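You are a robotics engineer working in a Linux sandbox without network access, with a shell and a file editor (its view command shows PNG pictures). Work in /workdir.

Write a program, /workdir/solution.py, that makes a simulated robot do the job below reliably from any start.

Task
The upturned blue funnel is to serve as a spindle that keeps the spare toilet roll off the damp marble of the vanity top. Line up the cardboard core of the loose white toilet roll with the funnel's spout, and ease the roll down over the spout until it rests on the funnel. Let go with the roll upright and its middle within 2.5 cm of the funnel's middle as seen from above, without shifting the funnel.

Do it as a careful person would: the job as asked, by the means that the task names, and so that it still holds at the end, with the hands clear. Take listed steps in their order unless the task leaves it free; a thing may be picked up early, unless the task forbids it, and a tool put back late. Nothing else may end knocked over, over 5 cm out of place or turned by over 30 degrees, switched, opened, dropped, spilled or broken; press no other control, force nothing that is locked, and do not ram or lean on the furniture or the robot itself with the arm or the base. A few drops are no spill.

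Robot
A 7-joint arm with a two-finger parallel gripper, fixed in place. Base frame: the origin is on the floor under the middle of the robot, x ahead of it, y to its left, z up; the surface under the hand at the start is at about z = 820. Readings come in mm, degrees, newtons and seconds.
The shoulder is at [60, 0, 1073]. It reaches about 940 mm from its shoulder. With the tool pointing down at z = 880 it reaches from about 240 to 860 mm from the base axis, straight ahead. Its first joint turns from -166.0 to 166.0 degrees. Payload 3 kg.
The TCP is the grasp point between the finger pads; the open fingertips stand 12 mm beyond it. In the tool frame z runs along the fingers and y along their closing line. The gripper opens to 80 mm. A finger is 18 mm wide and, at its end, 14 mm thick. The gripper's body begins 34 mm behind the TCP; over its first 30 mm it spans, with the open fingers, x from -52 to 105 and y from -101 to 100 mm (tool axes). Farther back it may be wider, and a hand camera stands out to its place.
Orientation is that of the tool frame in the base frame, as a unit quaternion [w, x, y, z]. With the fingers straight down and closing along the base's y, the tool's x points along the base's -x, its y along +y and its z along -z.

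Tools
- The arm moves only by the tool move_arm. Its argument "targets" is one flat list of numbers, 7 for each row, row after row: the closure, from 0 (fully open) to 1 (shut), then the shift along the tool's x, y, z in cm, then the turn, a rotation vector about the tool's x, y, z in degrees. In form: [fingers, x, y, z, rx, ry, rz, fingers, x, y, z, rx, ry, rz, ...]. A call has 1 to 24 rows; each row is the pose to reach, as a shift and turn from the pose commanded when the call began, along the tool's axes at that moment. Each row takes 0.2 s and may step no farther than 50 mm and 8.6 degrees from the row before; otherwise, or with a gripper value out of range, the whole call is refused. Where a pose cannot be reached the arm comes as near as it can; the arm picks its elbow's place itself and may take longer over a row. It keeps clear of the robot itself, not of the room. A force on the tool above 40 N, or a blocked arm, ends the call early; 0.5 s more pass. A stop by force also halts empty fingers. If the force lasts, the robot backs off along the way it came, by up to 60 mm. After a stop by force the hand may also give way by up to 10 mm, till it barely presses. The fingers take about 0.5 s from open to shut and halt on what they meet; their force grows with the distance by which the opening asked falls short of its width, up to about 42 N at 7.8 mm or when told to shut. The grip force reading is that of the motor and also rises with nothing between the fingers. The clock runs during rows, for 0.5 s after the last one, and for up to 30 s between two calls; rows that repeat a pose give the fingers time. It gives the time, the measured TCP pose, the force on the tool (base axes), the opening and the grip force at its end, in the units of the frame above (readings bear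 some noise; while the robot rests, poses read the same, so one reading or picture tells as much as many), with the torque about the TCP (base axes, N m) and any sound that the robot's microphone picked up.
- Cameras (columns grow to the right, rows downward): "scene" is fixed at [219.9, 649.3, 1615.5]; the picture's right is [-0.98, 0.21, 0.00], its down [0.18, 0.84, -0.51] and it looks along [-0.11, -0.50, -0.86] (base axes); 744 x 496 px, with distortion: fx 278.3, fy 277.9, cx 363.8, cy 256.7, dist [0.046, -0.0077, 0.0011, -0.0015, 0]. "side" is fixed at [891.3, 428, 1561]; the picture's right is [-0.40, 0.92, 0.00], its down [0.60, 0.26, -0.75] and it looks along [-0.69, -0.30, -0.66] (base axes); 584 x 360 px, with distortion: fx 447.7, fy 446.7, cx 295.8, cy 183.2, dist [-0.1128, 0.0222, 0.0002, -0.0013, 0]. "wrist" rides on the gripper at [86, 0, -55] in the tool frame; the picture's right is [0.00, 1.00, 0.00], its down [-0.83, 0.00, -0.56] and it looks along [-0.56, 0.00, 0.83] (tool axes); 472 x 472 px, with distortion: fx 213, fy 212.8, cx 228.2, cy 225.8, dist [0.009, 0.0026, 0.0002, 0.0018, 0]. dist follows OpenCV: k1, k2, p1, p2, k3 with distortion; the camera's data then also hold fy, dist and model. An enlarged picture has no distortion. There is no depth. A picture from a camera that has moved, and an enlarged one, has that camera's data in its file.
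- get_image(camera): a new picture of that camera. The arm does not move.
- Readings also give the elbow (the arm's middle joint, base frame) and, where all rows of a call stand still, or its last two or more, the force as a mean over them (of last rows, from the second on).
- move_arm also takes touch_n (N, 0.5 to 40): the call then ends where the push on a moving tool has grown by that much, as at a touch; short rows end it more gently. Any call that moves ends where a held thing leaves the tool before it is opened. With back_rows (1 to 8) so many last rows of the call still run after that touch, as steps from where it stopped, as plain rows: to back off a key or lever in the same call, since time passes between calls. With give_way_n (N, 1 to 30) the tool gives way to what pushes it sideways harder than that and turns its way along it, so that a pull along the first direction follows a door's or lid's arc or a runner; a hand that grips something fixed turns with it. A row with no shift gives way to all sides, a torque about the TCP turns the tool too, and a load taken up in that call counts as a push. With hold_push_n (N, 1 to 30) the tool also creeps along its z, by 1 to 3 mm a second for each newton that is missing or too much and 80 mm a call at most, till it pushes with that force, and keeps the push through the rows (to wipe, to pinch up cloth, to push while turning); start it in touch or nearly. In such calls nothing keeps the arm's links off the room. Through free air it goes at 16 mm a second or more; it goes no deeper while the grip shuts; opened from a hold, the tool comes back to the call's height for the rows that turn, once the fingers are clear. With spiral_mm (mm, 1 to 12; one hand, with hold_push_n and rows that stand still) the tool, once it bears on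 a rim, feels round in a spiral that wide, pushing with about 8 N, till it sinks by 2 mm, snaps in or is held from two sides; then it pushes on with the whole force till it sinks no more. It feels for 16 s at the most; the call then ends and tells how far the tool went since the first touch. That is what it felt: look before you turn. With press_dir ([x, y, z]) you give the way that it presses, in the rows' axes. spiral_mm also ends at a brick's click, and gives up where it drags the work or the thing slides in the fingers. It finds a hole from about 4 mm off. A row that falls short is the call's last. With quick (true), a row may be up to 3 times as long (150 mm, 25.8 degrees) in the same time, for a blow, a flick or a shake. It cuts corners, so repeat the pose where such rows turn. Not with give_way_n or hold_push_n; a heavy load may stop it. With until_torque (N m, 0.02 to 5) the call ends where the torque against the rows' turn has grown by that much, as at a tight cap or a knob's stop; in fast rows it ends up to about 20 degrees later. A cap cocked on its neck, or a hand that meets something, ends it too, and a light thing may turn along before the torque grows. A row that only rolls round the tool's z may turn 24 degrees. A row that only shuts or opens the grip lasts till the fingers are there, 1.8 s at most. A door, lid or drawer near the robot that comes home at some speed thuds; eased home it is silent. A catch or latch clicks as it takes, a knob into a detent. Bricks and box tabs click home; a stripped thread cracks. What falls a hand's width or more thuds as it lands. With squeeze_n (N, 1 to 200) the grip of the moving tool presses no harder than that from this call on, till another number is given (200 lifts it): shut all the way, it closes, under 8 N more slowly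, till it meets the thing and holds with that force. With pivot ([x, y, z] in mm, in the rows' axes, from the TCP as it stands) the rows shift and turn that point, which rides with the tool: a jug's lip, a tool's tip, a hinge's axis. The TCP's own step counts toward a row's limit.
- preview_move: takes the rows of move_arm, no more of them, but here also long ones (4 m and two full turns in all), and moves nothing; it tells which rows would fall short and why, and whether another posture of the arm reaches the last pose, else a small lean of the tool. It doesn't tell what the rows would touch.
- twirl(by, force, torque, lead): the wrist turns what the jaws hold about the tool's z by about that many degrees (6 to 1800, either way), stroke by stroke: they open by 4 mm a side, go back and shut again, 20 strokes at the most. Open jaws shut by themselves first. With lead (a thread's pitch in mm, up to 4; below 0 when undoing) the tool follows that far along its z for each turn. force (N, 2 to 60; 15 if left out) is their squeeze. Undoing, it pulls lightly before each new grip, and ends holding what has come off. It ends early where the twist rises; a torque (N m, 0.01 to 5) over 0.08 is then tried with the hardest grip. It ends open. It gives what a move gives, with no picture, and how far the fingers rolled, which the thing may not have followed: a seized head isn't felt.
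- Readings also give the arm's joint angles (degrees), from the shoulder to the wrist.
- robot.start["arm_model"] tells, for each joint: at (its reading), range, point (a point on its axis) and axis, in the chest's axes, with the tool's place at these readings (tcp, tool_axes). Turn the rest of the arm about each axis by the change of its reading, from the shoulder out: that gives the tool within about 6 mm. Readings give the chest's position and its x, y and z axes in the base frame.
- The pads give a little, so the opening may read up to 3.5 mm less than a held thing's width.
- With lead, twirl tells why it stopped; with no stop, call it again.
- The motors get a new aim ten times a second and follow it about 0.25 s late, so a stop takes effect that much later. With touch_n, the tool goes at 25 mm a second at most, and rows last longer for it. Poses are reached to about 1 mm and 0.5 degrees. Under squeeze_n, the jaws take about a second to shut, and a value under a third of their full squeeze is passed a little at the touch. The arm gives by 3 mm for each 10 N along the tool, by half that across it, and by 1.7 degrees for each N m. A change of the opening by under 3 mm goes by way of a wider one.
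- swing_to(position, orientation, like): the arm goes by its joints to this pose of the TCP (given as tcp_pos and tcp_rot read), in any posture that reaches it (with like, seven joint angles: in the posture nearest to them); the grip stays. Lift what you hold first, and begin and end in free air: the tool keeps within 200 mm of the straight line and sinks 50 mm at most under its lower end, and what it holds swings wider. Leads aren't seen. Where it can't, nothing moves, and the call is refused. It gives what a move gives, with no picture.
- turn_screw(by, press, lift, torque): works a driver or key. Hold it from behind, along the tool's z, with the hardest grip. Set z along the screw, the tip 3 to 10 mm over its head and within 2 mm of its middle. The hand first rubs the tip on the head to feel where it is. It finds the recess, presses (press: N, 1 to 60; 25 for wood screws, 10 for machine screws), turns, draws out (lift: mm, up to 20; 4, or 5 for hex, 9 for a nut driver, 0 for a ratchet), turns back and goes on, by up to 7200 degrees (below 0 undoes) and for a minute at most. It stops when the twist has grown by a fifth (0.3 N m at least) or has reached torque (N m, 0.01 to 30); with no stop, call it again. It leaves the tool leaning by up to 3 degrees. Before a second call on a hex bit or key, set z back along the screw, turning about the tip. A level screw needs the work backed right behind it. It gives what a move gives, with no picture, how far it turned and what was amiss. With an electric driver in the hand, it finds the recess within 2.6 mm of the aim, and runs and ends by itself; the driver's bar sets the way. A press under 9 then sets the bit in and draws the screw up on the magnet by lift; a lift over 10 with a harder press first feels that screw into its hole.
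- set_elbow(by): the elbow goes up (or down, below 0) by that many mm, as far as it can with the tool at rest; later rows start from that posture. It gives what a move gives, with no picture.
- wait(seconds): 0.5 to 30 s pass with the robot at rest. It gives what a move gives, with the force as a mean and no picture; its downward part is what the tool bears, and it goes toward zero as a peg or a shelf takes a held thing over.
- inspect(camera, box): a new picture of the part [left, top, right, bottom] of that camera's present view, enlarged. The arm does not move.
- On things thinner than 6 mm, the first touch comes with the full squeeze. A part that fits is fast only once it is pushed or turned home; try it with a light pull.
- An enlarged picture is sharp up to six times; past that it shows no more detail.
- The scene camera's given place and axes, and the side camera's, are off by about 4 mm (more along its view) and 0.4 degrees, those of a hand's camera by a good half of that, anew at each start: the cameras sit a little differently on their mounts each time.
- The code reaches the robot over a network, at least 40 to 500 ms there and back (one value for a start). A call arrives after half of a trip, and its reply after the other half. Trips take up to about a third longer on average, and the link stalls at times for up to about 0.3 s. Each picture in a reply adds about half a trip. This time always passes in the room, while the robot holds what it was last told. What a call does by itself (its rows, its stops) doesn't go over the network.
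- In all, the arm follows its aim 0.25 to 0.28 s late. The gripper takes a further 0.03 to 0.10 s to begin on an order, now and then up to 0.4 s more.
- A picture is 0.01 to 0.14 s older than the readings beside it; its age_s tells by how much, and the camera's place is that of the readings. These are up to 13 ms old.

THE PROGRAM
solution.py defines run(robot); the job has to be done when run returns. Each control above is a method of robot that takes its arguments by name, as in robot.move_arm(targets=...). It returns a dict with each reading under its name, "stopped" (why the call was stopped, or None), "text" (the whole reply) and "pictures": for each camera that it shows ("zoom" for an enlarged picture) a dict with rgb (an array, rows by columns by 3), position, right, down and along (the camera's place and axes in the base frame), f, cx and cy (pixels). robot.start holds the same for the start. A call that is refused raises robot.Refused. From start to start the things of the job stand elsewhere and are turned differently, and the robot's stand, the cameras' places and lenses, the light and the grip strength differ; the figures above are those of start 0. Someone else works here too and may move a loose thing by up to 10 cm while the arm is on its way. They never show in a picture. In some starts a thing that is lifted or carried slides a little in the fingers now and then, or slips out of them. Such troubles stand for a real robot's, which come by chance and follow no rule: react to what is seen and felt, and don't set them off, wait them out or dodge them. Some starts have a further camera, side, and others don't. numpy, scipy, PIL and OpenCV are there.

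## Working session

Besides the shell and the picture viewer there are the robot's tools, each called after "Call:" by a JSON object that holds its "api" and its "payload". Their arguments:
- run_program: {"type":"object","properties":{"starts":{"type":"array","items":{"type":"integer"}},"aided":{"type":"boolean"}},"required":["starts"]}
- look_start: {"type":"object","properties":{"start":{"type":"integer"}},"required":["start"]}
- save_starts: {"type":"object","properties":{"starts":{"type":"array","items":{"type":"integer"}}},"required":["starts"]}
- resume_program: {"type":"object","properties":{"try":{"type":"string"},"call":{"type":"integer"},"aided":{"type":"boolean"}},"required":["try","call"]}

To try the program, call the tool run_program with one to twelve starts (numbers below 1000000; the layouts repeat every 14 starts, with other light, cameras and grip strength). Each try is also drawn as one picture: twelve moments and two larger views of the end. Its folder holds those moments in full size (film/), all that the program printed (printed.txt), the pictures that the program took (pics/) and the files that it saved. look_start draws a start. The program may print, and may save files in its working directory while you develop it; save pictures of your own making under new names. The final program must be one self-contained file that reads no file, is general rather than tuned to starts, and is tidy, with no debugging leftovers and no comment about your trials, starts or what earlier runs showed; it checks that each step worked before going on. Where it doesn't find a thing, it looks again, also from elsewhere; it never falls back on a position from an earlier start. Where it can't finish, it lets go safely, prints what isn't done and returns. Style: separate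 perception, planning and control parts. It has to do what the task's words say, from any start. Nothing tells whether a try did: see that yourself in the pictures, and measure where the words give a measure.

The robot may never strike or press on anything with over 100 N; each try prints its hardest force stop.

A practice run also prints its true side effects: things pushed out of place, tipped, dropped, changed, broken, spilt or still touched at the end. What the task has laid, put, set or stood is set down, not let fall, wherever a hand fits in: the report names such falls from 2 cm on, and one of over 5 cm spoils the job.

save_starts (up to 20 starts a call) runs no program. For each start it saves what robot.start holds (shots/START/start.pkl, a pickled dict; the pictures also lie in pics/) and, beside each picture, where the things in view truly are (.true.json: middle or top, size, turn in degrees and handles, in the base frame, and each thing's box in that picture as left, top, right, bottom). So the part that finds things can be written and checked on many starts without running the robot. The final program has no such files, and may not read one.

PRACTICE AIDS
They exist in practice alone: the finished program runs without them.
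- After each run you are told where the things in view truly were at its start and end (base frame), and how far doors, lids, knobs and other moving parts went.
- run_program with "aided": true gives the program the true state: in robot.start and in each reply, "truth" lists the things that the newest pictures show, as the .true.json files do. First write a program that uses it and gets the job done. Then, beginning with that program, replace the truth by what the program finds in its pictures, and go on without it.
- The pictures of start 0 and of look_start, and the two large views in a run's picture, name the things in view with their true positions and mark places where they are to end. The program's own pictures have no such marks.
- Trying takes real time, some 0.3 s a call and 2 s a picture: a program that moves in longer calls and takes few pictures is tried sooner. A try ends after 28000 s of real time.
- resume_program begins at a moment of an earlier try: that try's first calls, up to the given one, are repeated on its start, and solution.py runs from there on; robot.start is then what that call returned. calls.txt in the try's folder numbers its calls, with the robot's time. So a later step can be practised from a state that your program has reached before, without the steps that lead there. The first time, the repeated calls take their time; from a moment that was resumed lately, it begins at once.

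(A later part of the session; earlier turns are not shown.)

```bash
cd /workdir && head -32 runs/012_start60/trace.txt | cut -c1-200; echo; head -28 runs/013_start67/trace.txt | cut -c1-200; echo; tail -22 runs/013_start73/trace.txt | cut -c1-200
```

```text
      funnel [622.3 181.4 820. ]
      funnel [629.1 177.2 820. ]
      funnel [633.2 176.2 820. ]
1 move open<hover_over_roll<pick_up  t 2.4 [422.4, 271.6, 1211.8] yaw -0 w 60.1 [-0.8, 0.6, 0.6] 
2 move travel<hover_over_roll<pick_up  t 5.7 [495.9, 457.4, 1054.8] yaw 60 w 60.1 [0.0, -0.7, 1.0] 
3 move travel<hover_over_roll<pick_up  t 7.7 [497.7, 459.4, 972.9] yaw 60 w 60.1 [0.2, 0.3, -0.8] 
4 img wrist look<hover_over_roll<pick_up toil[538.0, 437.0, 869.0]y-175.0t0 funn[620.0, 179.0, 882.0]y-179.0t0
      roll mid [537.9 436.2 869. ] bottom [538.1 436.1 820. ] tilt 0.3 sq 1.00 of 1
5 move travel<hover_over_roll<pick_up  t 11.6 [537.5, 473.2, 970.5] yaw -0 w 60.1 [0.2, -0.1, 0.0] 
6 img wrist look<hover_over_roll<pick_up toil[538.0, 437.0, 869.0]y-175.0t0 funn[620.0, 179.0, 882.0]y-179.0t0
      roll mid [538.7 436.7 868.9] bottom [538.8 436.3 819.9] tilt 0.4 sq 1.00 of 1
      camera error [0.1 1.  0.1]
7 move travel<hover_over_roll<pick_up  t 13.7 [538.0, 474.7, 972.3] yaw -0 w 60.1 [0.1, -0.2, -0.5] 
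8 img wrist look<hover_over_roll<pick_up toil[538.0, 437.0, 869.0]y-175.0t0 funn[620.0, 179.0, 882.0]y-179.0t0
      roll None of 0
9 move travel<hover_over_roll<pick_up  t 15.9 [538.8, 474.1, 1055.2] yaw -0 w 60.1 [0.0, -0.3, 0.3] 
10 move travel<hover_over_roll<pick_up  t 17.4 [538.0, 475.4, 1055.2] yaw -0 w 60.1 [-0.2, -0.3, -0.7] 
11 img wrist look<search<search_roll<hover_over_roll<pick_up toil[538.0, 437.0, 869.0]y-175.0t0 funn[620.0, 179.0, 882.0]y-179.0t0
      roll mid [538.6 435.4 867.4] bottom [538.4 435.3 818.4] tilt 0.3 sq 1.00 of 1
12 move travel<hover_over_roll<pick_up  t 19.8 [538.7, 473.5, 969.8] yaw 0 w 60.1 [-0.5, -1.2, 0.2] 
13 img wrist look<hover_over_roll<pick_up toil[538.0, 437.0, 869.0]y-175.0t0 funn[620.0, 179.0, 882.0]y-179.0t0
      roll mid [538.5 435.7 868.9] bottom [538.6 435.4 819.9] tilt 0.4 sq 1.00 of 1
14 move pick_up {'touch_n': 4.0} t 22.5 [538.9, 474.3, 938.2] yaw 0 w 60.1 [0.3, -0.3, 0.4] 
15 img wrist look<expect_roll<pick_up toil[538.0, 437.0, 869.0]y-175.0t0 funn[620.0, 179.0, 882.0]y-179.0t0
      roll mid [538.7 435.7 869.4] bottom [538.8 435.3 820.4] tilt 0.5 sq 1.00 of 1
16 move pick_up {'touch_n': 4.0} t 25.4 [538.2, 473.9, 905.0] yaw -0 w 60.1 [0.9, 0.1, -0.3] 
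17 img wrist look<expect_roll<pick_up toil[538.0, 437.0, 869.0]y-175.0t0 funn[620.0, 179.0, 882.0]y-179.0t0
      roll mid [538.7 435.8 870. ] bottom [538.9 435.2 821. ] tilt 0.7 sq 1.00 of 1
18 move squeeze<pick_up {'squeeze_n': 25.0} t 28.1 [537.9, 474.0, 905.2] yaw -0 w 30.5 [-1.4, 0.1, -0.3] 
19 move pick_up  t 30.1 [538.1, 474.4, 919.8] yaw -0 w 30.5 [0.6, -0.4, -1.2] 
20 img wrist look<pick_up toil[537.0, 437.0, 884.0]y-175.0t0 funn[620.0, 179.0, 882.0]y-179.0t0
      roll mid [537.5 440.6 883.6] bottom [537.2 440.2 834.6] tilt 0.6 sq 0.85 of 12

      funnel [607.   82.2 820. ]
      funnel [603.7  90.6 820. ]
      funnel [612.1  89.1 820. ]
1 move open<hover_over_roll<pick_up  t 2.2 [484.2, -22.9, 1253.5] yaw -0 w 59.8 [0.0, -0.2, 0.3] 
2 move travel<hover_over_roll<pick_up  t 7.5 [474.7, 577.8, 1054.5] yaw 70 w 59.8 [0.2, 1.1, -0.2] 
3 move travel<hover_over_roll<pick_up  t 9.5 [476.3, 577.4, 972.6] yaw 70 w 59.8 [-0.4, -0.7, 0.3] 
4 img wrist look<hover_over_roll<pick_up toil[554.0, 487.0, 869.0]y165.0t0 funn[605.0, 100.0, 882.0]y103.0t0
      roll mid [542.6 507.8 865.7] bottom [542.5 507.8 816.7] tilt 0.1 sq 1.00 of 2
5 move travel<hover_over_roll<pick_up  t 13.7 [536.0, 546.1, 967.8] yaw 10 w 59.8 [0.1, -0.3, -0.4] 
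6 img wrist look<hover_over_roll<pick_up toil[555.0, 485.0, 869.0]y165.0t0 funn[605.0, 100.0, 882.0]y103.0t0
      roll mid [554.  484.2 865.3] bottom [553.7 484.1 816.3] tilt 0.3 sq 1.00 of 2
      camera error None
7 move travel<hover_over_roll<pick_up  t 17.4 [521.4, 501.9, 968.7] yaw 60 w 59.8 [0.5, 0.1, -0.2] 
8 img wrist look<hover_over_roll<pick_up toil[555.0, 485.0, 869.0]y165.0t0 funn[605.0, 100.0, 882.0]y103.0t0
      roll mid [554.8 482.9 865.5] bottom [555.  482.7 816.5] tilt 0.3 sq 1.00 of 2
9 move travel<hover_over_roll<pick_up  t 21.6 [554.6, 521.2, 968.2] yaw -0 w 59.8 [-0.9, 0.5, 0.7] 
10 img wrist look<hover_over_roll<pick_up toil[555.0, 485.0, 869.0]y165.0t0 funn[605.0, 100.0, 882.0]y103.0t0
      roll mid [553.8 484.8 865.5] bottom [553.6 484.6 816.5] tilt 0.3 sq 1.00 of 2
      camera error [1.7 0.3 3.4]
11 move travel<hover_over_roll<pick_up  t 23.7 [554.1, 523.5, 968.8] yaw -0 w 59.8 [-0.7, -0.2, 0.2] 
12 img wrist look<hover_over_roll<pick_up toil[555.0, 485.0, 869.0]y165.0t0 funn[605.0, 100.0, 882.0]y103.0t0
      roll mid [555.4 484.4 868.8] bottom [555.3 484.1 819.8] tilt 0.4 sq 1.00 of 2
13 move pick_up {'touch_n': 4.0} t 26.5 [555.0, 522.4, 938.4] yaw -0 w 59.8 [-0.1, 0.3, -0.3] 
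14 img wrist look<expect_roll<pick_up toil[555.0, 485.0, 869.0]y165.0t0 funn[605.0, 100.0, 882.0]y103.0t0
      roll mid [555.4 484.3 869.1] bottom [555.3 484.2 820.1] tilt 0.2 sq 1.00 of 1
15 move pick_up {'touch_n': 4.0} t 29.5 [555.1, 522.5, 904.4] yaw 0 w 59.8 [0.6, -0.1, 0.0] 
16 img wrist look<expect_roll<pick_up toil[555.0, 485.0, 869.0]y165.0t0 funn[605.0, 100.0, 882.0]y103.0t0
      roll mid [555.7 484.3 869.7] bottom [555.5 483.8 820.7] tilt 0.5 sq 1.00 of 1

26 img wrist look<lined_up<lower_over_spout<seat toil[486.0, 396.0, 972.0]y-1.0t0 funn[478.0, 406.0, 882.0]y168.0t0
      roll mid [486.8 403.4 973.6] bottom [487.3 403.6 924.6] tilt 0.5 sq 0.83 of 12
      funnel [488.  403.6 820. ]
27 move lower_over_spout<seat {'touch_n': 2.5} t 43.0 [486.4, 433.2, 970.5] yaw -0 w 30.8 [0.3, -0.1, -1.8] 
28 img wrist look<lined_up<lower_over_spout<seat toil[487.0, 396.0, 936.0]y-1.0t0 funn[478.0, 406.0, 882.0]y168.0t0
      roll mid [487.  403.  937.4] bottom [487.4 403.  888.4] tilt 0.5 sq 0.83 of 12
      funnel [488.2 404.4 820. ]
29 move squeeze<touch_down<seat {'squeeze_n': 4.0} t 45.0 [486.4, 433.2, 970.4] yaw 0 w 33.1 [0.4, 0.3, -1.1] 
30 img wrist look<lined_up<touch_down<seat toil[487.0, 396.0, 935.0]y-1.0t1 funn[478.0, 406.0, 882.0]y168.0t0
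      roll mid [487.  400.1 936.7] bottom [487.2 400.6 887.7] tilt 0.6 sq 0.91 of 12
      funnel [488.3 404.3 820. ]
31 move touch_down<seat  t 47.5 [488.3, 435.8, 970.0] yaw 0 w 33.7 [0.1, 0.2, -1.2] 
32 move touch_down<seat {'touch_n': 1.5} t 50.1 [488.1, 437.1, 963.2] yaw -0 w 33.7 [0.1, 0.6, -0.5] stopped in row 10: the force on the tool changed by as much as was ask
33 img wrist look<lined_up<touch_down<seat toil[488.0, 400.0, 928.0]y-1.0t1 funn[478.0, 405.0, 882.0]y168.0t0
      roll mid [488.6 403.3 929.2] bottom [488.7 403.8 880.2] tilt 0.5 sq 0.92 of 12
      funnel [488.2 403.4 820. ]
34 move open<withdraw  t 52.1 [488.1, 437.1, 963.2] yaw -0 w 59.8 [-0.5, 0.1, 0.4] 
35 move withdraw  t 55.1 [487.2, 437.0, 1003.5] yaw -0 w 59.8 [0.6, 1.0, 0.9] 
36 move withdraw  t 56.9 [486.9, 436.8, 1046.6] yaw -0 w 59.8 [-0.1, -0.4, 0.2] 
37 img wrist look<check_result toil[488.0, 400.0, 926.0]y-2.0t3 funn[478.0, 405.0, 882.0]y168.0t0
      roll mid [489.3 400.1 925.7] bottom [488.9 402.2 876.7] tilt 2.5 sq 1.00 of 2
      funnel [488.4 402.5 820. ]
```

Call:
{"api": "run_program", "payload": {"starts": [74,75,76,77,78,79,80,81,82,83,84,85], "aided": true}}

```text
start 74: the program ran to its end; ended at 61 s after 35 calls; force stops 0; side effects: none; picture: runs/014_start74/film.png
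truly, at the start (base frame, mm): toilet roll middle [538.0, 437.0, 869.0], turned -175.0 degrees; funnel middle [620.0, 179.0, 882.0], turned -179.0 degrees
truly, at the end (base frame, mm): toilet roll middle [629.0, 176.0, 926.0], turned -167.0 degrees; funnel middle [620.0, 179.0, 882.0], turned -179.0 degrees
truly, parts that move: middle vanity drawer slides from 0 (shut) to 300 (open) mm: 0 at the start, 0 to 0 on the way, 0 at the end; left vanity drawer slides from 0 (shut) to 220 (open) mm: 0 at the start, 0 to 0 on the way, 0 at the end
The roll rests on the funnel, 3 mm from its axis and 3 degrees from upright; the funnel has moved by 1 mm.

start 75: the program ran to its end; ended at 64 s after 36 calls; force stops 0; side effects: none; picture: runs/014_start75/film.png
truly, at the start (base frame, mm): toilet roll middle [544.0, 599.0, 869.0], turned -88.0 degrees; funnel middle [615.0, 344.0, 882.0], turned -153.0 degrees
truly, at the end (base frame, mm): toilet roll middle [630.0, 350.0, 925.0], turned -92.0 degrees; funnel middle [615.0, 344.0, 882.0], turned -152.0 degrees
truly, parts that move: middle vanity drawer slides from 0 (shut) to 300 (open) mm: 0 at the start, 0 to 0 on the way, 0 at the end; left vanity drawer slides from 0 (shut) to 220 (open) mm: 0 at the start, 0 to 0 on the way, 0 at the end
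The roll rests on the funnel, 7 mm from its axis and 6 degrees from upright; the funnel has moved by 1 mm.

start 76: the program ran to its end; ended at 59 s after 37 calls; force stops 0; side effects: none; picture: runs/014_start76/film.png
truly, at the start (base frame, mm): toilet roll middle [385.0, 487.0, 869.0], turned 110.0 degrees; funnel middle [495.0, 217.0, 882.0], turned 89.0 degrees
truly, at the end (base frame, mm): toilet roll middle [495.0, 203.0, 926.0], turned 109.0 degrees; funnel middle [495.0, 216.0, 882.0], turned 89.0 degrees
truly, parts that move: left vanity drawer slides from 0 (shut) to 220 (open) mm: 0 at the start, 0 to 0 on the way, 0 at the end; middle vanity drawer slides from 0 (shut) to 300 (open) mm: 0 at the start, 0 to 0 on the way, 0 at the end
The roll rests on the funnel, 3 mm from its axis and 2 degrees from upright; the funnel has moved by 1 mm.

start 77: the program ran to its end; ended at 55 s after 34 calls; force stops 0; side effects: none; picture: runs/014_start77/film.png
truly, at the start (base frame, mm): toilet roll middle [592.0, 307.0, 869.0], turned 38.0 degrees; funnel middle [521.0, 120.0, 882.0], turned 146.0 degrees
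truly, at the end (base frame, mm): toilet roll middle [529.0, 112.0, 926.0], turned 43.0 degrees; funnel middle [521.0, 120.0, 882.0], turned 146.0 degrees; middle vanity drawer middle [467.0, 260.0, 733.0], slid to 0.0 (shut 0.0, open 300.0)
truly, parts that move: middle vanity drawer slides from 0 (shut) to 300 (open) mm: 0 at the start, 0 to 0 on the way, 0 at the end
The roll rests on the funnel, 4 mm from its axis and 2 degrees from upright; the funnel has moved by 1 mm.

start 78: the program ran to its end; ended at 77 s after 39 calls; force stops 0; side effects: none; picture: runs/014_start78/film.png
truly, at the start (base frame, mm): toilet roll middle [579.0, 511.0, 869.0], turned 84.0 degrees; funnel middle [600.0, 128.0, 882.0], turned 98.0 degrees
truly, at the end (base frame, mm): toilet roll middle [603.0, 119.0, 926.0], turned 84.0 degrees; funnel middle [599.0, 128.0, 882.0], turned 98.0 degrees; middle vanity drawer middle [517.0, 310.0, 733.0], slid to 0.0 (shut 0.0, open 300.0)
truly, parts that move: middle vanity drawer slides from 0 (shut) to 300 (open) mm: 0 at the start, 0 to 0 on the way, 0 at the end; left vanity drawer slides from 0 (shut) to 220 (open) mm: 0 at the start, 0 to 0 on the way, 0 at the end; right vanity drawer slides from 0 (shut) to 300 (open) mm: 0 at the start, 0 to 0 on the way, 0 at the end
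The roll rests on the funnel, 4 mm from its axis and 3 degrees from upright; the funnel has moved by 1 mm.

start 79: the program ran to its end; ended at 62 s after 40 calls; force stops 0; side effects: none; picture: runs/014_start79/film.png
truly, at the start (base frame, mm): toilet roll middle [504.0, 339.0, 869.0], turned 143.0 degrees; funnel middle [470.0, -22.0, 882.0], turned -136.0 degrees
truly, at the end (base frame, mm): toilet roll middle [477.0, -20.0, 926.0], turned 144.0 degrees; funnel middle [470.0, -23.0, 882.0], turned -136.0 degrees
truly, parts that move: middle vanity drawer slides from 0 (shut) to 300 (open) mm: 0 at the start, 0 to 0 on the way, 0 at the end
The roll rests on the funnel, 3 mm from its axis and 3 degrees from upright; the funnel has moved by 2 mm.

start 80: the program ran to its end; ended at 57 s after 35 calls; force stops 0; side effects: none; picture: runs/014_start80/film.png
truly, at the start (base frame, mm): toilet roll middle [443.0, 413.0, 869.0], turned -128.0 degrees; funnel middle [506.0, 154.0, 882.0], turned 121.0 degrees
truly, at the end (base frame, mm): toilet roll middle [512.0, 144.0, 926.0], turned -127.0 degrees; funnel middle [506.0, 154.0, 882.0], turned 121.0 degrees
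truly, parts that move: middle vanity drawer slides from 0 (shut) to 300 (open) mm: 0 at the start, 0 to 0 on the way, 0 at the end
The roll rests on the funnel, 3 mm from its axis and 2 degrees from upright; the funnel has moved by 0 mm.

start 81: the program ran to its end; ended at 115 s after 63 calls; force stops 0; side effects: none; picture: runs/014_start81/film.png
truly, at the start (base frame, mm): toilet roll middle [514.0, 570.0, 869.0], turned 168.0 degrees; funnel middle [605.0, 100.0, 882.0], turned 103.0 degrees
truly, at the end (base frame, mm): toilet roll middle [607.0, 87.0, 926.0], turned 171.0 degrees; funnel middle [605.0, 100.0, 882.0], turned 103.0 degrees; middle vanity drawer middle [517.0, 260.0, 733.0], slid to 0.0 (shut 0.0, open 300.0)
truly, parts that move: left vanity drawer slides from 0 (shut) to 220 (open) mm: 0 at the start, 0 to 0 on the way, 0 at the end; middle vanity drawer slides from 0 (shut) to 300 (open) mm: 0 at the start, 0 to 0 on the way, 0 at the end
Setback: the roll has slipped out of the fingers.
Setback: the roll has slipped out of the fingers.
The roll rests on the funnel, 4 mm from its axis and 3 degrees from upright; the funnel has moved by 1 mm.

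start 82: the program ran to its end; ended at 77 s after 38 calls; force stops 0; side effects: none; picture: runs/014_start82/film.png
truly, at the start (base frame, mm): toilet roll middle [430.0, 482.0, 869.0], turned 177.0 degrees; funnel middle [507.0, 671.0, 882.0], turned -22.0 degrees
truly, at the end (base frame, mm): toilet roll middle [501.0, 678.0, 926.0], turned -43.0 degrees; funnel middle [508.0, 672.0, 882.0], turned -22.0 degrees; soap box middle [520.0, 857.0, 837.0], turned -90.0 degrees; hand towel middle [609.0, 990.0, 1283.0]; face towel middle [691.0, 908.0, 1331.0]
truly, parts that move: middle vanity drawer slides from 0 (shut) to 300 (open) mm: 0 at the start, 0 to 0 on the way, 0 at the end; left vanity drawer slides from 0 (shut) to 220 (open) mm: 0 at the start, 0 to 0 on the way, 0 at the end
The roll rests on the funnel, 3 mm from its axis and 3 degrees from upright; the funnel has moved by 1 mm.

start 83: the program ran to its end; ended at 62 s after 35 calls; force stops 0; side effects: none; picture: runs/014_start83/film.png
truly, at the start (base frame, mm): toilet roll middle [414.0, 650.0, 869.0], turned -150.0 degrees; funnel middle [464.0, 394.0, 882.0], turned -156.0 degrees
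truly, at the end (base frame, mm): toilet roll middle [475.0, 397.0, 926.0], turned -147.0 degrees; funnel middle [464.0, 394.0, 882.0], turned -156.0 degrees; middle vanity drawer middle [467.0, 360.0, 733.0], slid to 0.0 (shut 0.0, open 300.0)
truly, parts that move: left vanity drawer slides from 0 (shut) to 220 (open) mm: 0 at the start, 0 to 0 on the way, 0 at the end; middle vanity drawer slides from 0 (shut) to 300 (open) mm: 0 at the start, 0 to 0 on the way, 0 at the end
The roll rests on the funnel, 3 mm from its axis and 2 degrees from upright; the funnel has moved by 0 mm.

start 84: the program ran to its end; ended at 55 s after 34 calls; force stops 0; side effects: none; picture: runs/014_start84/film.png
truly, at the start (base frame, mm): toilet roll middle [365.0, 348.0, 869.0], turned -118.0 degrees; funnel middle [516.0, 163.0, 882.0], turned 111.0 degrees; soap box middle [470.0, 606.0, 837.0], turned -90.0 degrees
truly, at the end (base frame, mm): toilet roll middle [519.0, 150.0, 926.0], turned -121.0 degrees; funnel middle [516.0, 164.0, 882.0], turned 112.0 degrees; middle vanity drawer middle [417.0, 360.0, 733.0], slid to 0.0 (shut 0.0, open 300.0)
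truly, parts that move: middle vanity drawer slides from 0 (shut) to 300 (open) mm: 0 at the start, 0 to 0 on the way, 0 at the end; right vanity drawer slides from 0 (shut) to 300 (open) mm: 0 at the start, 0 to 0 on the way, 0 at the end
The roll rests on the funnel, 5 mm from its axis and 4 degrees from upright; the funnel has moved by 1 mm.

start 85: the program ran to its end; ended at 74 s after 40 calls; force stops 0; side effects: none; picture: runs/014_start85/film.png
truly, at the start (base frame, mm): toilet roll middle [521.0, 511.0, 869.0], turned 162.0 degrees; funnel middle [484.0, 111.0, 882.0], turned -53.0 degrees
truly, at the end (base frame, mm): toilet roll middle [479.0, 118.0, 926.0], turned 163.0 degrees; funnel middle [483.0, 111.0, 882.0], turned -52.0 degrees
truly, parts that move: middle vanity drawer slides from 0 (shut) to 300 (open) mm: 0 at the start, 0 to 0 on the way, 0 at the end; left vanity drawer slides from 0 (shut) to 220 (open) mm: 0 at the start, 0 to 0 on the way, 0 at the end
The roll rests on the funnel, 4 mm from its axis and 3 degrees from upright; the funnel has moved by 2 mm.
```

```bash
cd /workdir && python3 dev/summ.py 014; tail -34 runs/014_start75/trace.txt | cut -c1-200; echo; grep -n -B6 -A8 "left the tool" runs/014_start81/trace.txt | cut -c1-200
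```

```text
014_start74 calls 36 tilt 3 rollNone 0 funNone 0 ['[-1.4 -1.7  2.7]'] 23:slide3(depth 23, tilt 0)
014_start75 calls 37 tilt 6 rollNone 0 funNone 0 ['[-1.5 -0.6  6.1]']
014_start76 calls 38 tilt 3 rollNone 0 funNone 0 ['[-2.8  0.4  4.3]']
014_start77 calls 35 tilt 2 rollNone 0 funNone 0 ['[-1.6  0.2  6.6]']
014_start78 calls 40 tilt 3 rollNone 0 funNone 0 ['[0.4 2.7 2.7]'] 3:toil moved [87. 23.  0.]
014_start79 calls 41 tilt 3 rollNone 1 funNone 0 ['[-0.7  0.   0.7]'] 3:toil moved [-54. -78.   0.]
014_start80 calls 36 tilt 2 rollNone 0 funNone 0 ['[-1.7 -1.9  2.6]']
014_start81 calls 64 tilt 3 rollNone 0 funNone 2 ['[-1.9 -1.2  4.6]'] 3:toil moved [-10. -78.   0.] 4:toil moved [ -1. -10.   0.] 16:STOP 1: the held thing left the tool; t z1053 28:slide5(depth 22, tilt 0) 30:STOP 1: the held thing left the tool; t z1060
014_start82 calls 39 tilt 3 rollNone 0 funNone 0 ['[-0.2 -1.4 -0.2]'] 3:toil moved [ 59. -28.   0.]
014_start83 calls 36 tilt 2 rollNone 0 funNone 0 ['[ 1.7 -1.3 -2.7]']
014_start84 calls 35 tilt 4 rollNone 0 funNone 0 ['[-1.6  0.6  3. ]']
014_start85 calls 41 tilt 2 rollNone 1 funNone 0 ['[-2.6 -0.1  2.3]'] 3:toil moved [47. 23.  0.]
19 img wrist look<line_up_over_spout<seat toil[625.0, 377.0, 1019.0]y-86.0t0 funn[615.0, 344.0, 882.0]y-153.0t0
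      roll mid [ 621.9  377.8 1018.9] bottom [622.1 377.3 969.9] tilt 0.7 sq 0.86 of 12
      funnel [625.8 348.3 820. ]
20 move travel<line_up_over_spout<seat  t 39.3 [591.1, 348.9, 1053.9] yaw 90 w 30.5 [-0.3, -0.6, -0.8] 
21 img wrist look<line_up_over_spout<seat toil[629.0, 349.0, 1019.0]y-86.0t0 funn[615.0, 344.0, 882.0]y-153.0t0
      roll mid [ 625.4  349.6 1018.5] bottom [625.6 349.1 969.5] tilt 0.6 sq 0.85 of 12
      funnel [625.6 349.  820. ]
22 move lower_over_spout<seat {'touch_n': 2.5} t 41.9 [591.3, 348.9, 1034.8] yaw 90 w 30.5 [1.0, 0.2, -0.4] 
23 img wrist look<lined_up<lower_over_spout<seat toil[629.0, 349.0, 999.0]y-86.0t0 funn[615.0, 344.0, 882.0]y-153.0t0
      roll mid [625.3 349.7 999.2] bottom [625.5 349.2 950.2] tilt 0.7 sq 0.86 of 12
      funnel [625.5 349.3 820. ]
24 move lower_over_spout<seat {'touch_n': 2.5} t 44.8 [591.6, 348.4, 1009.6] yaw 90 w 30.5 [0.3, 0.0, -1.4] 
25 img wrist look<lined_up<lower_over_spout<seat toil[629.0, 348.0, 974.0]y-86.0t0 funn[615.0, 344.0, 882.0]y-153.0t0
      roll mid [625.8 348.6 973.9] bottom [626.1 348.1 924.9] tilt 0.7 sq 0.85 of 12
      funnel [625.2 349.  820. ]
26 move lower_over_spout<seat {'touch_n': 2.5} t 48.2 [591.1, 350.0, 973.5] yaw 90 w 30.4 [0.0, -0.4, -0.8] 
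27 img wrist look<lined_up<lower_over_spout<seat toil[629.0, 350.0, 938.0]y-86.0t0 funn[615.0, 344.0, 882.0]y-153.0t0
      roll mid [625.  350.5 937.9] bottom [625.2 349.9 888.9] tilt 0.7 sq 0.86 of 12
      funnel [624.9 349.4 820. ]
28 move squeeze<touch_down<seat {'squeeze_n': 4.0} t 50.5 [591.2, 350.0, 973.7] yaw 90 w 32.3 [-0.2, 0.2, -1.2] 
29 img wrist look<lined_up<touch_down<seat toil[629.0, 349.0, 938.0]y-86.0t1 funn[615.0, 344.0, 882.0]y-153.0t0
      roll mid [626.6 350.1 938.2] bottom [626.2 349.6 889.2] tilt 0.7 sq 0.91 of 12
      funnel [625.  349.3 820. ]
30 move touch_down<seat  t 53.0 [589.2, 350.0, 974.7] yaw 90 w 32.5 [0.9, -0.2, -1.6] 
31 move touch_down<seat {'touch_n': 1.5} t 56.2 [590.2, 349.2, 964.2] yaw 90 w 32.9 [-0.1, -0.4, -0.4] stopped in row 13: the force on the tool changed by as much as was ask
32 img wrist look<lined_up<touch_down<seat toil[627.0, 348.0, 928.0]y-86.0t0 funn[614.0, 344.0, 882.0]y-152.0t0
      roll mid [625.3 349.2 928.9] bottom [624.9 348.8 879.9] tilt 0.6 sq 0.91 of 12
      funnel [624.5 349.1 820. ]
33 move open<withdraw  t 58.3 [590.2, 349.2, 964.2] yaw 90 w 59.7 [0.2, -1.0, -0.2] 
34 move withdraw  t 61.5 [590.1, 349.2, 1004.6] yaw 90 w 59.7 [-0.2, 0.4, 0.2] 
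35 move withdraw  t 63.4 [589.9, 348.5, 1044.4] yaw 90 w 59.7 [-0.2, -0.4, 0.0] 
36 img wrist look<check_result toil[630.0, 350.0, 925.0]y-92.0t6 funn[615.0, 344.0, 882.0]y-152.0t0
      roll mid [631.6 351.  924.8] bottom [626.8 349.5 876.1] tilt 5.9 sq 1.00 of 2
      funnel [624.9 348.9 820. ]

20-12 img wrist look<expect_roll<pick_up toil[503.0, 482.0, 869.0]y168.0t0 funn[605.0, 100.0, 882.0]y103.0t0
21-      roll mid [503.7 481.2 868.3] bottom [503.4 481.2 819.3] tilt 0.4 sq 1.00 of 1
22-13 move squeeze<pick_up {'squeeze_n': 25.0} t 25.9 [491.0, 516.3, 902.1] yaw 20 w 31.1 [-0.1, 0.1, 0.0] 
23-14 move pick_up  t 28.1 [491.2, 516.7, 917.6] yaw 20 w 30.7 [0.0, -0.5, -1.6] 
24-15 img wrist look<pick_up toil[504.0, 482.0, 885.0]y169.0t0 funn[605.0, 100.0, 882.0]y103.0t0
25-      roll mid [503.4 486.8 883.8] bottom [503.1 487.  834.8] tilt 0.4 sq 0.85 of 12
26:16 move travel<line_up_over_spout<seat  t 31.9 [491.3, 516.3, 1053.2] yaw 20 w 0.6 [0.2, 1.0, -0.4] stopped in row 11: the held thing left the tool; the commanded pose is
27-17 move open<withdraw  t 33.7 [491.3, 516.3, 1053.2] yaw 20 w 59.5 [0.7, 0.9, -0.9] 
28-18 move withdraw  t 35.5 [491.3, 516.3, 1053.2] yaw 20 w 59.5 [-0.2, -0.1, 0.0] 
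29-19 img wrist look<check_result toil[512.0, 492.0, 869.0]y170.0t0 funn[605.0, 100.0, 882.0]y103.0t0
30-      roll mid [511.6 491.4 866.1] bottom [511.2 491.3 817.1] tilt 0.4 sq 1.00 of 2
31-      funnel None
32-20 move open<hover_over_roll<pick_up  t 37.5 [491.3, 516.3, 1053.2] yaw 20 w 59.5 [0.4, -0.4, 0.0] 
33-21 move travel<hover_over_roll<pick_up  t 39.8 [498.3, 526.0, 968.9] yaw 20 w 59.5 [0.6, -1.0, -0.5] 
34-22 img wrist look<hover_over_roll<pick_up toil[512.0, 492.0, 869.0]y170.0t0 funn[605.0, 100.0, 882.0]y103.0t0
--
40-26 img wrist look<expect_roll<pick_up toil[512.0, 492.0, 869.0]y170.0t0 funn[605.0, 100.0, 882.0]y103.0t0
41-      roll mid [512.4 491.7 868.3] bottom [512.2 491.6 819.3] tilt 0.3 sq 1.00 of 1
42-27 move squeeze<pick_up {'squeeze_n': 25.0} t 49.3 [499.5, 527.7, 902.8] yaw 20 w 30.9 [0.2, -1.0, -0.3] 
43-28 move pick_up  t 51.5 [499.0, 528.4, 918.0] yaw 20 w 30.9 [0.2, -0.4, -1.3] 
44-29 img wrist look<pick_up toil[512.0, 493.0, 879.0]y170.0t0 funn[605.0, 100.0, 882.0]y103.0t0
45-      roll mid [511.1 497.8 878. ] bottom [510.8 498.1 829. ] tilt 0.5 sq 0.85 of 12
46:30 move travel<line_up_over_spout<seat  t 55.5 [500.3, 527.6, 1059.8] yaw 20 w 0.0 [0.0, -0.4, -0.2] stopped in row 11: the held thing left the tool; the commanded pose is
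47-31 move open<withdraw  t 57.3 [500.3, 527.5, 1059.7] yaw 20 w 59.7 [-0.4, 0.7, 0.5] 
48-32 move withdraw  t 59.1 [500.3, 527.6, 1059.7] yaw 20 w 59.7 [0.0, 0.4, 0.1] 
49-33 img wrist look<check_result toil[515.0, 491.0, 869.0]y171.0t0 funn[605.0, 100.0, 882.0]y103.0t0
50-      roll mid [515.6 490.4 865.9] bottom [515.3 490.4 816.9] tilt 0.4 sq 1.00 of 2
51-      funnel None
52-34 move open<hover_over_roll<pick_up  t 61.3 [500.3, 527.6, 1059.7] yaw 20 w 59.7 [0.0, 0.5, -0.4] 
53-35 move travel<hover_over_roll<pick_up  t 63.5 [502.6, 526.3, 969.8] yaw 20 w 59.7 [-0.8, 0.4, 0.0] 
54-36 img wrist look<hover_over_roll<pick_up toil[515.0, 491.0, 869.0]y171.0t0 funn[605.0, 100.0, 882.0]y103.0t0
```

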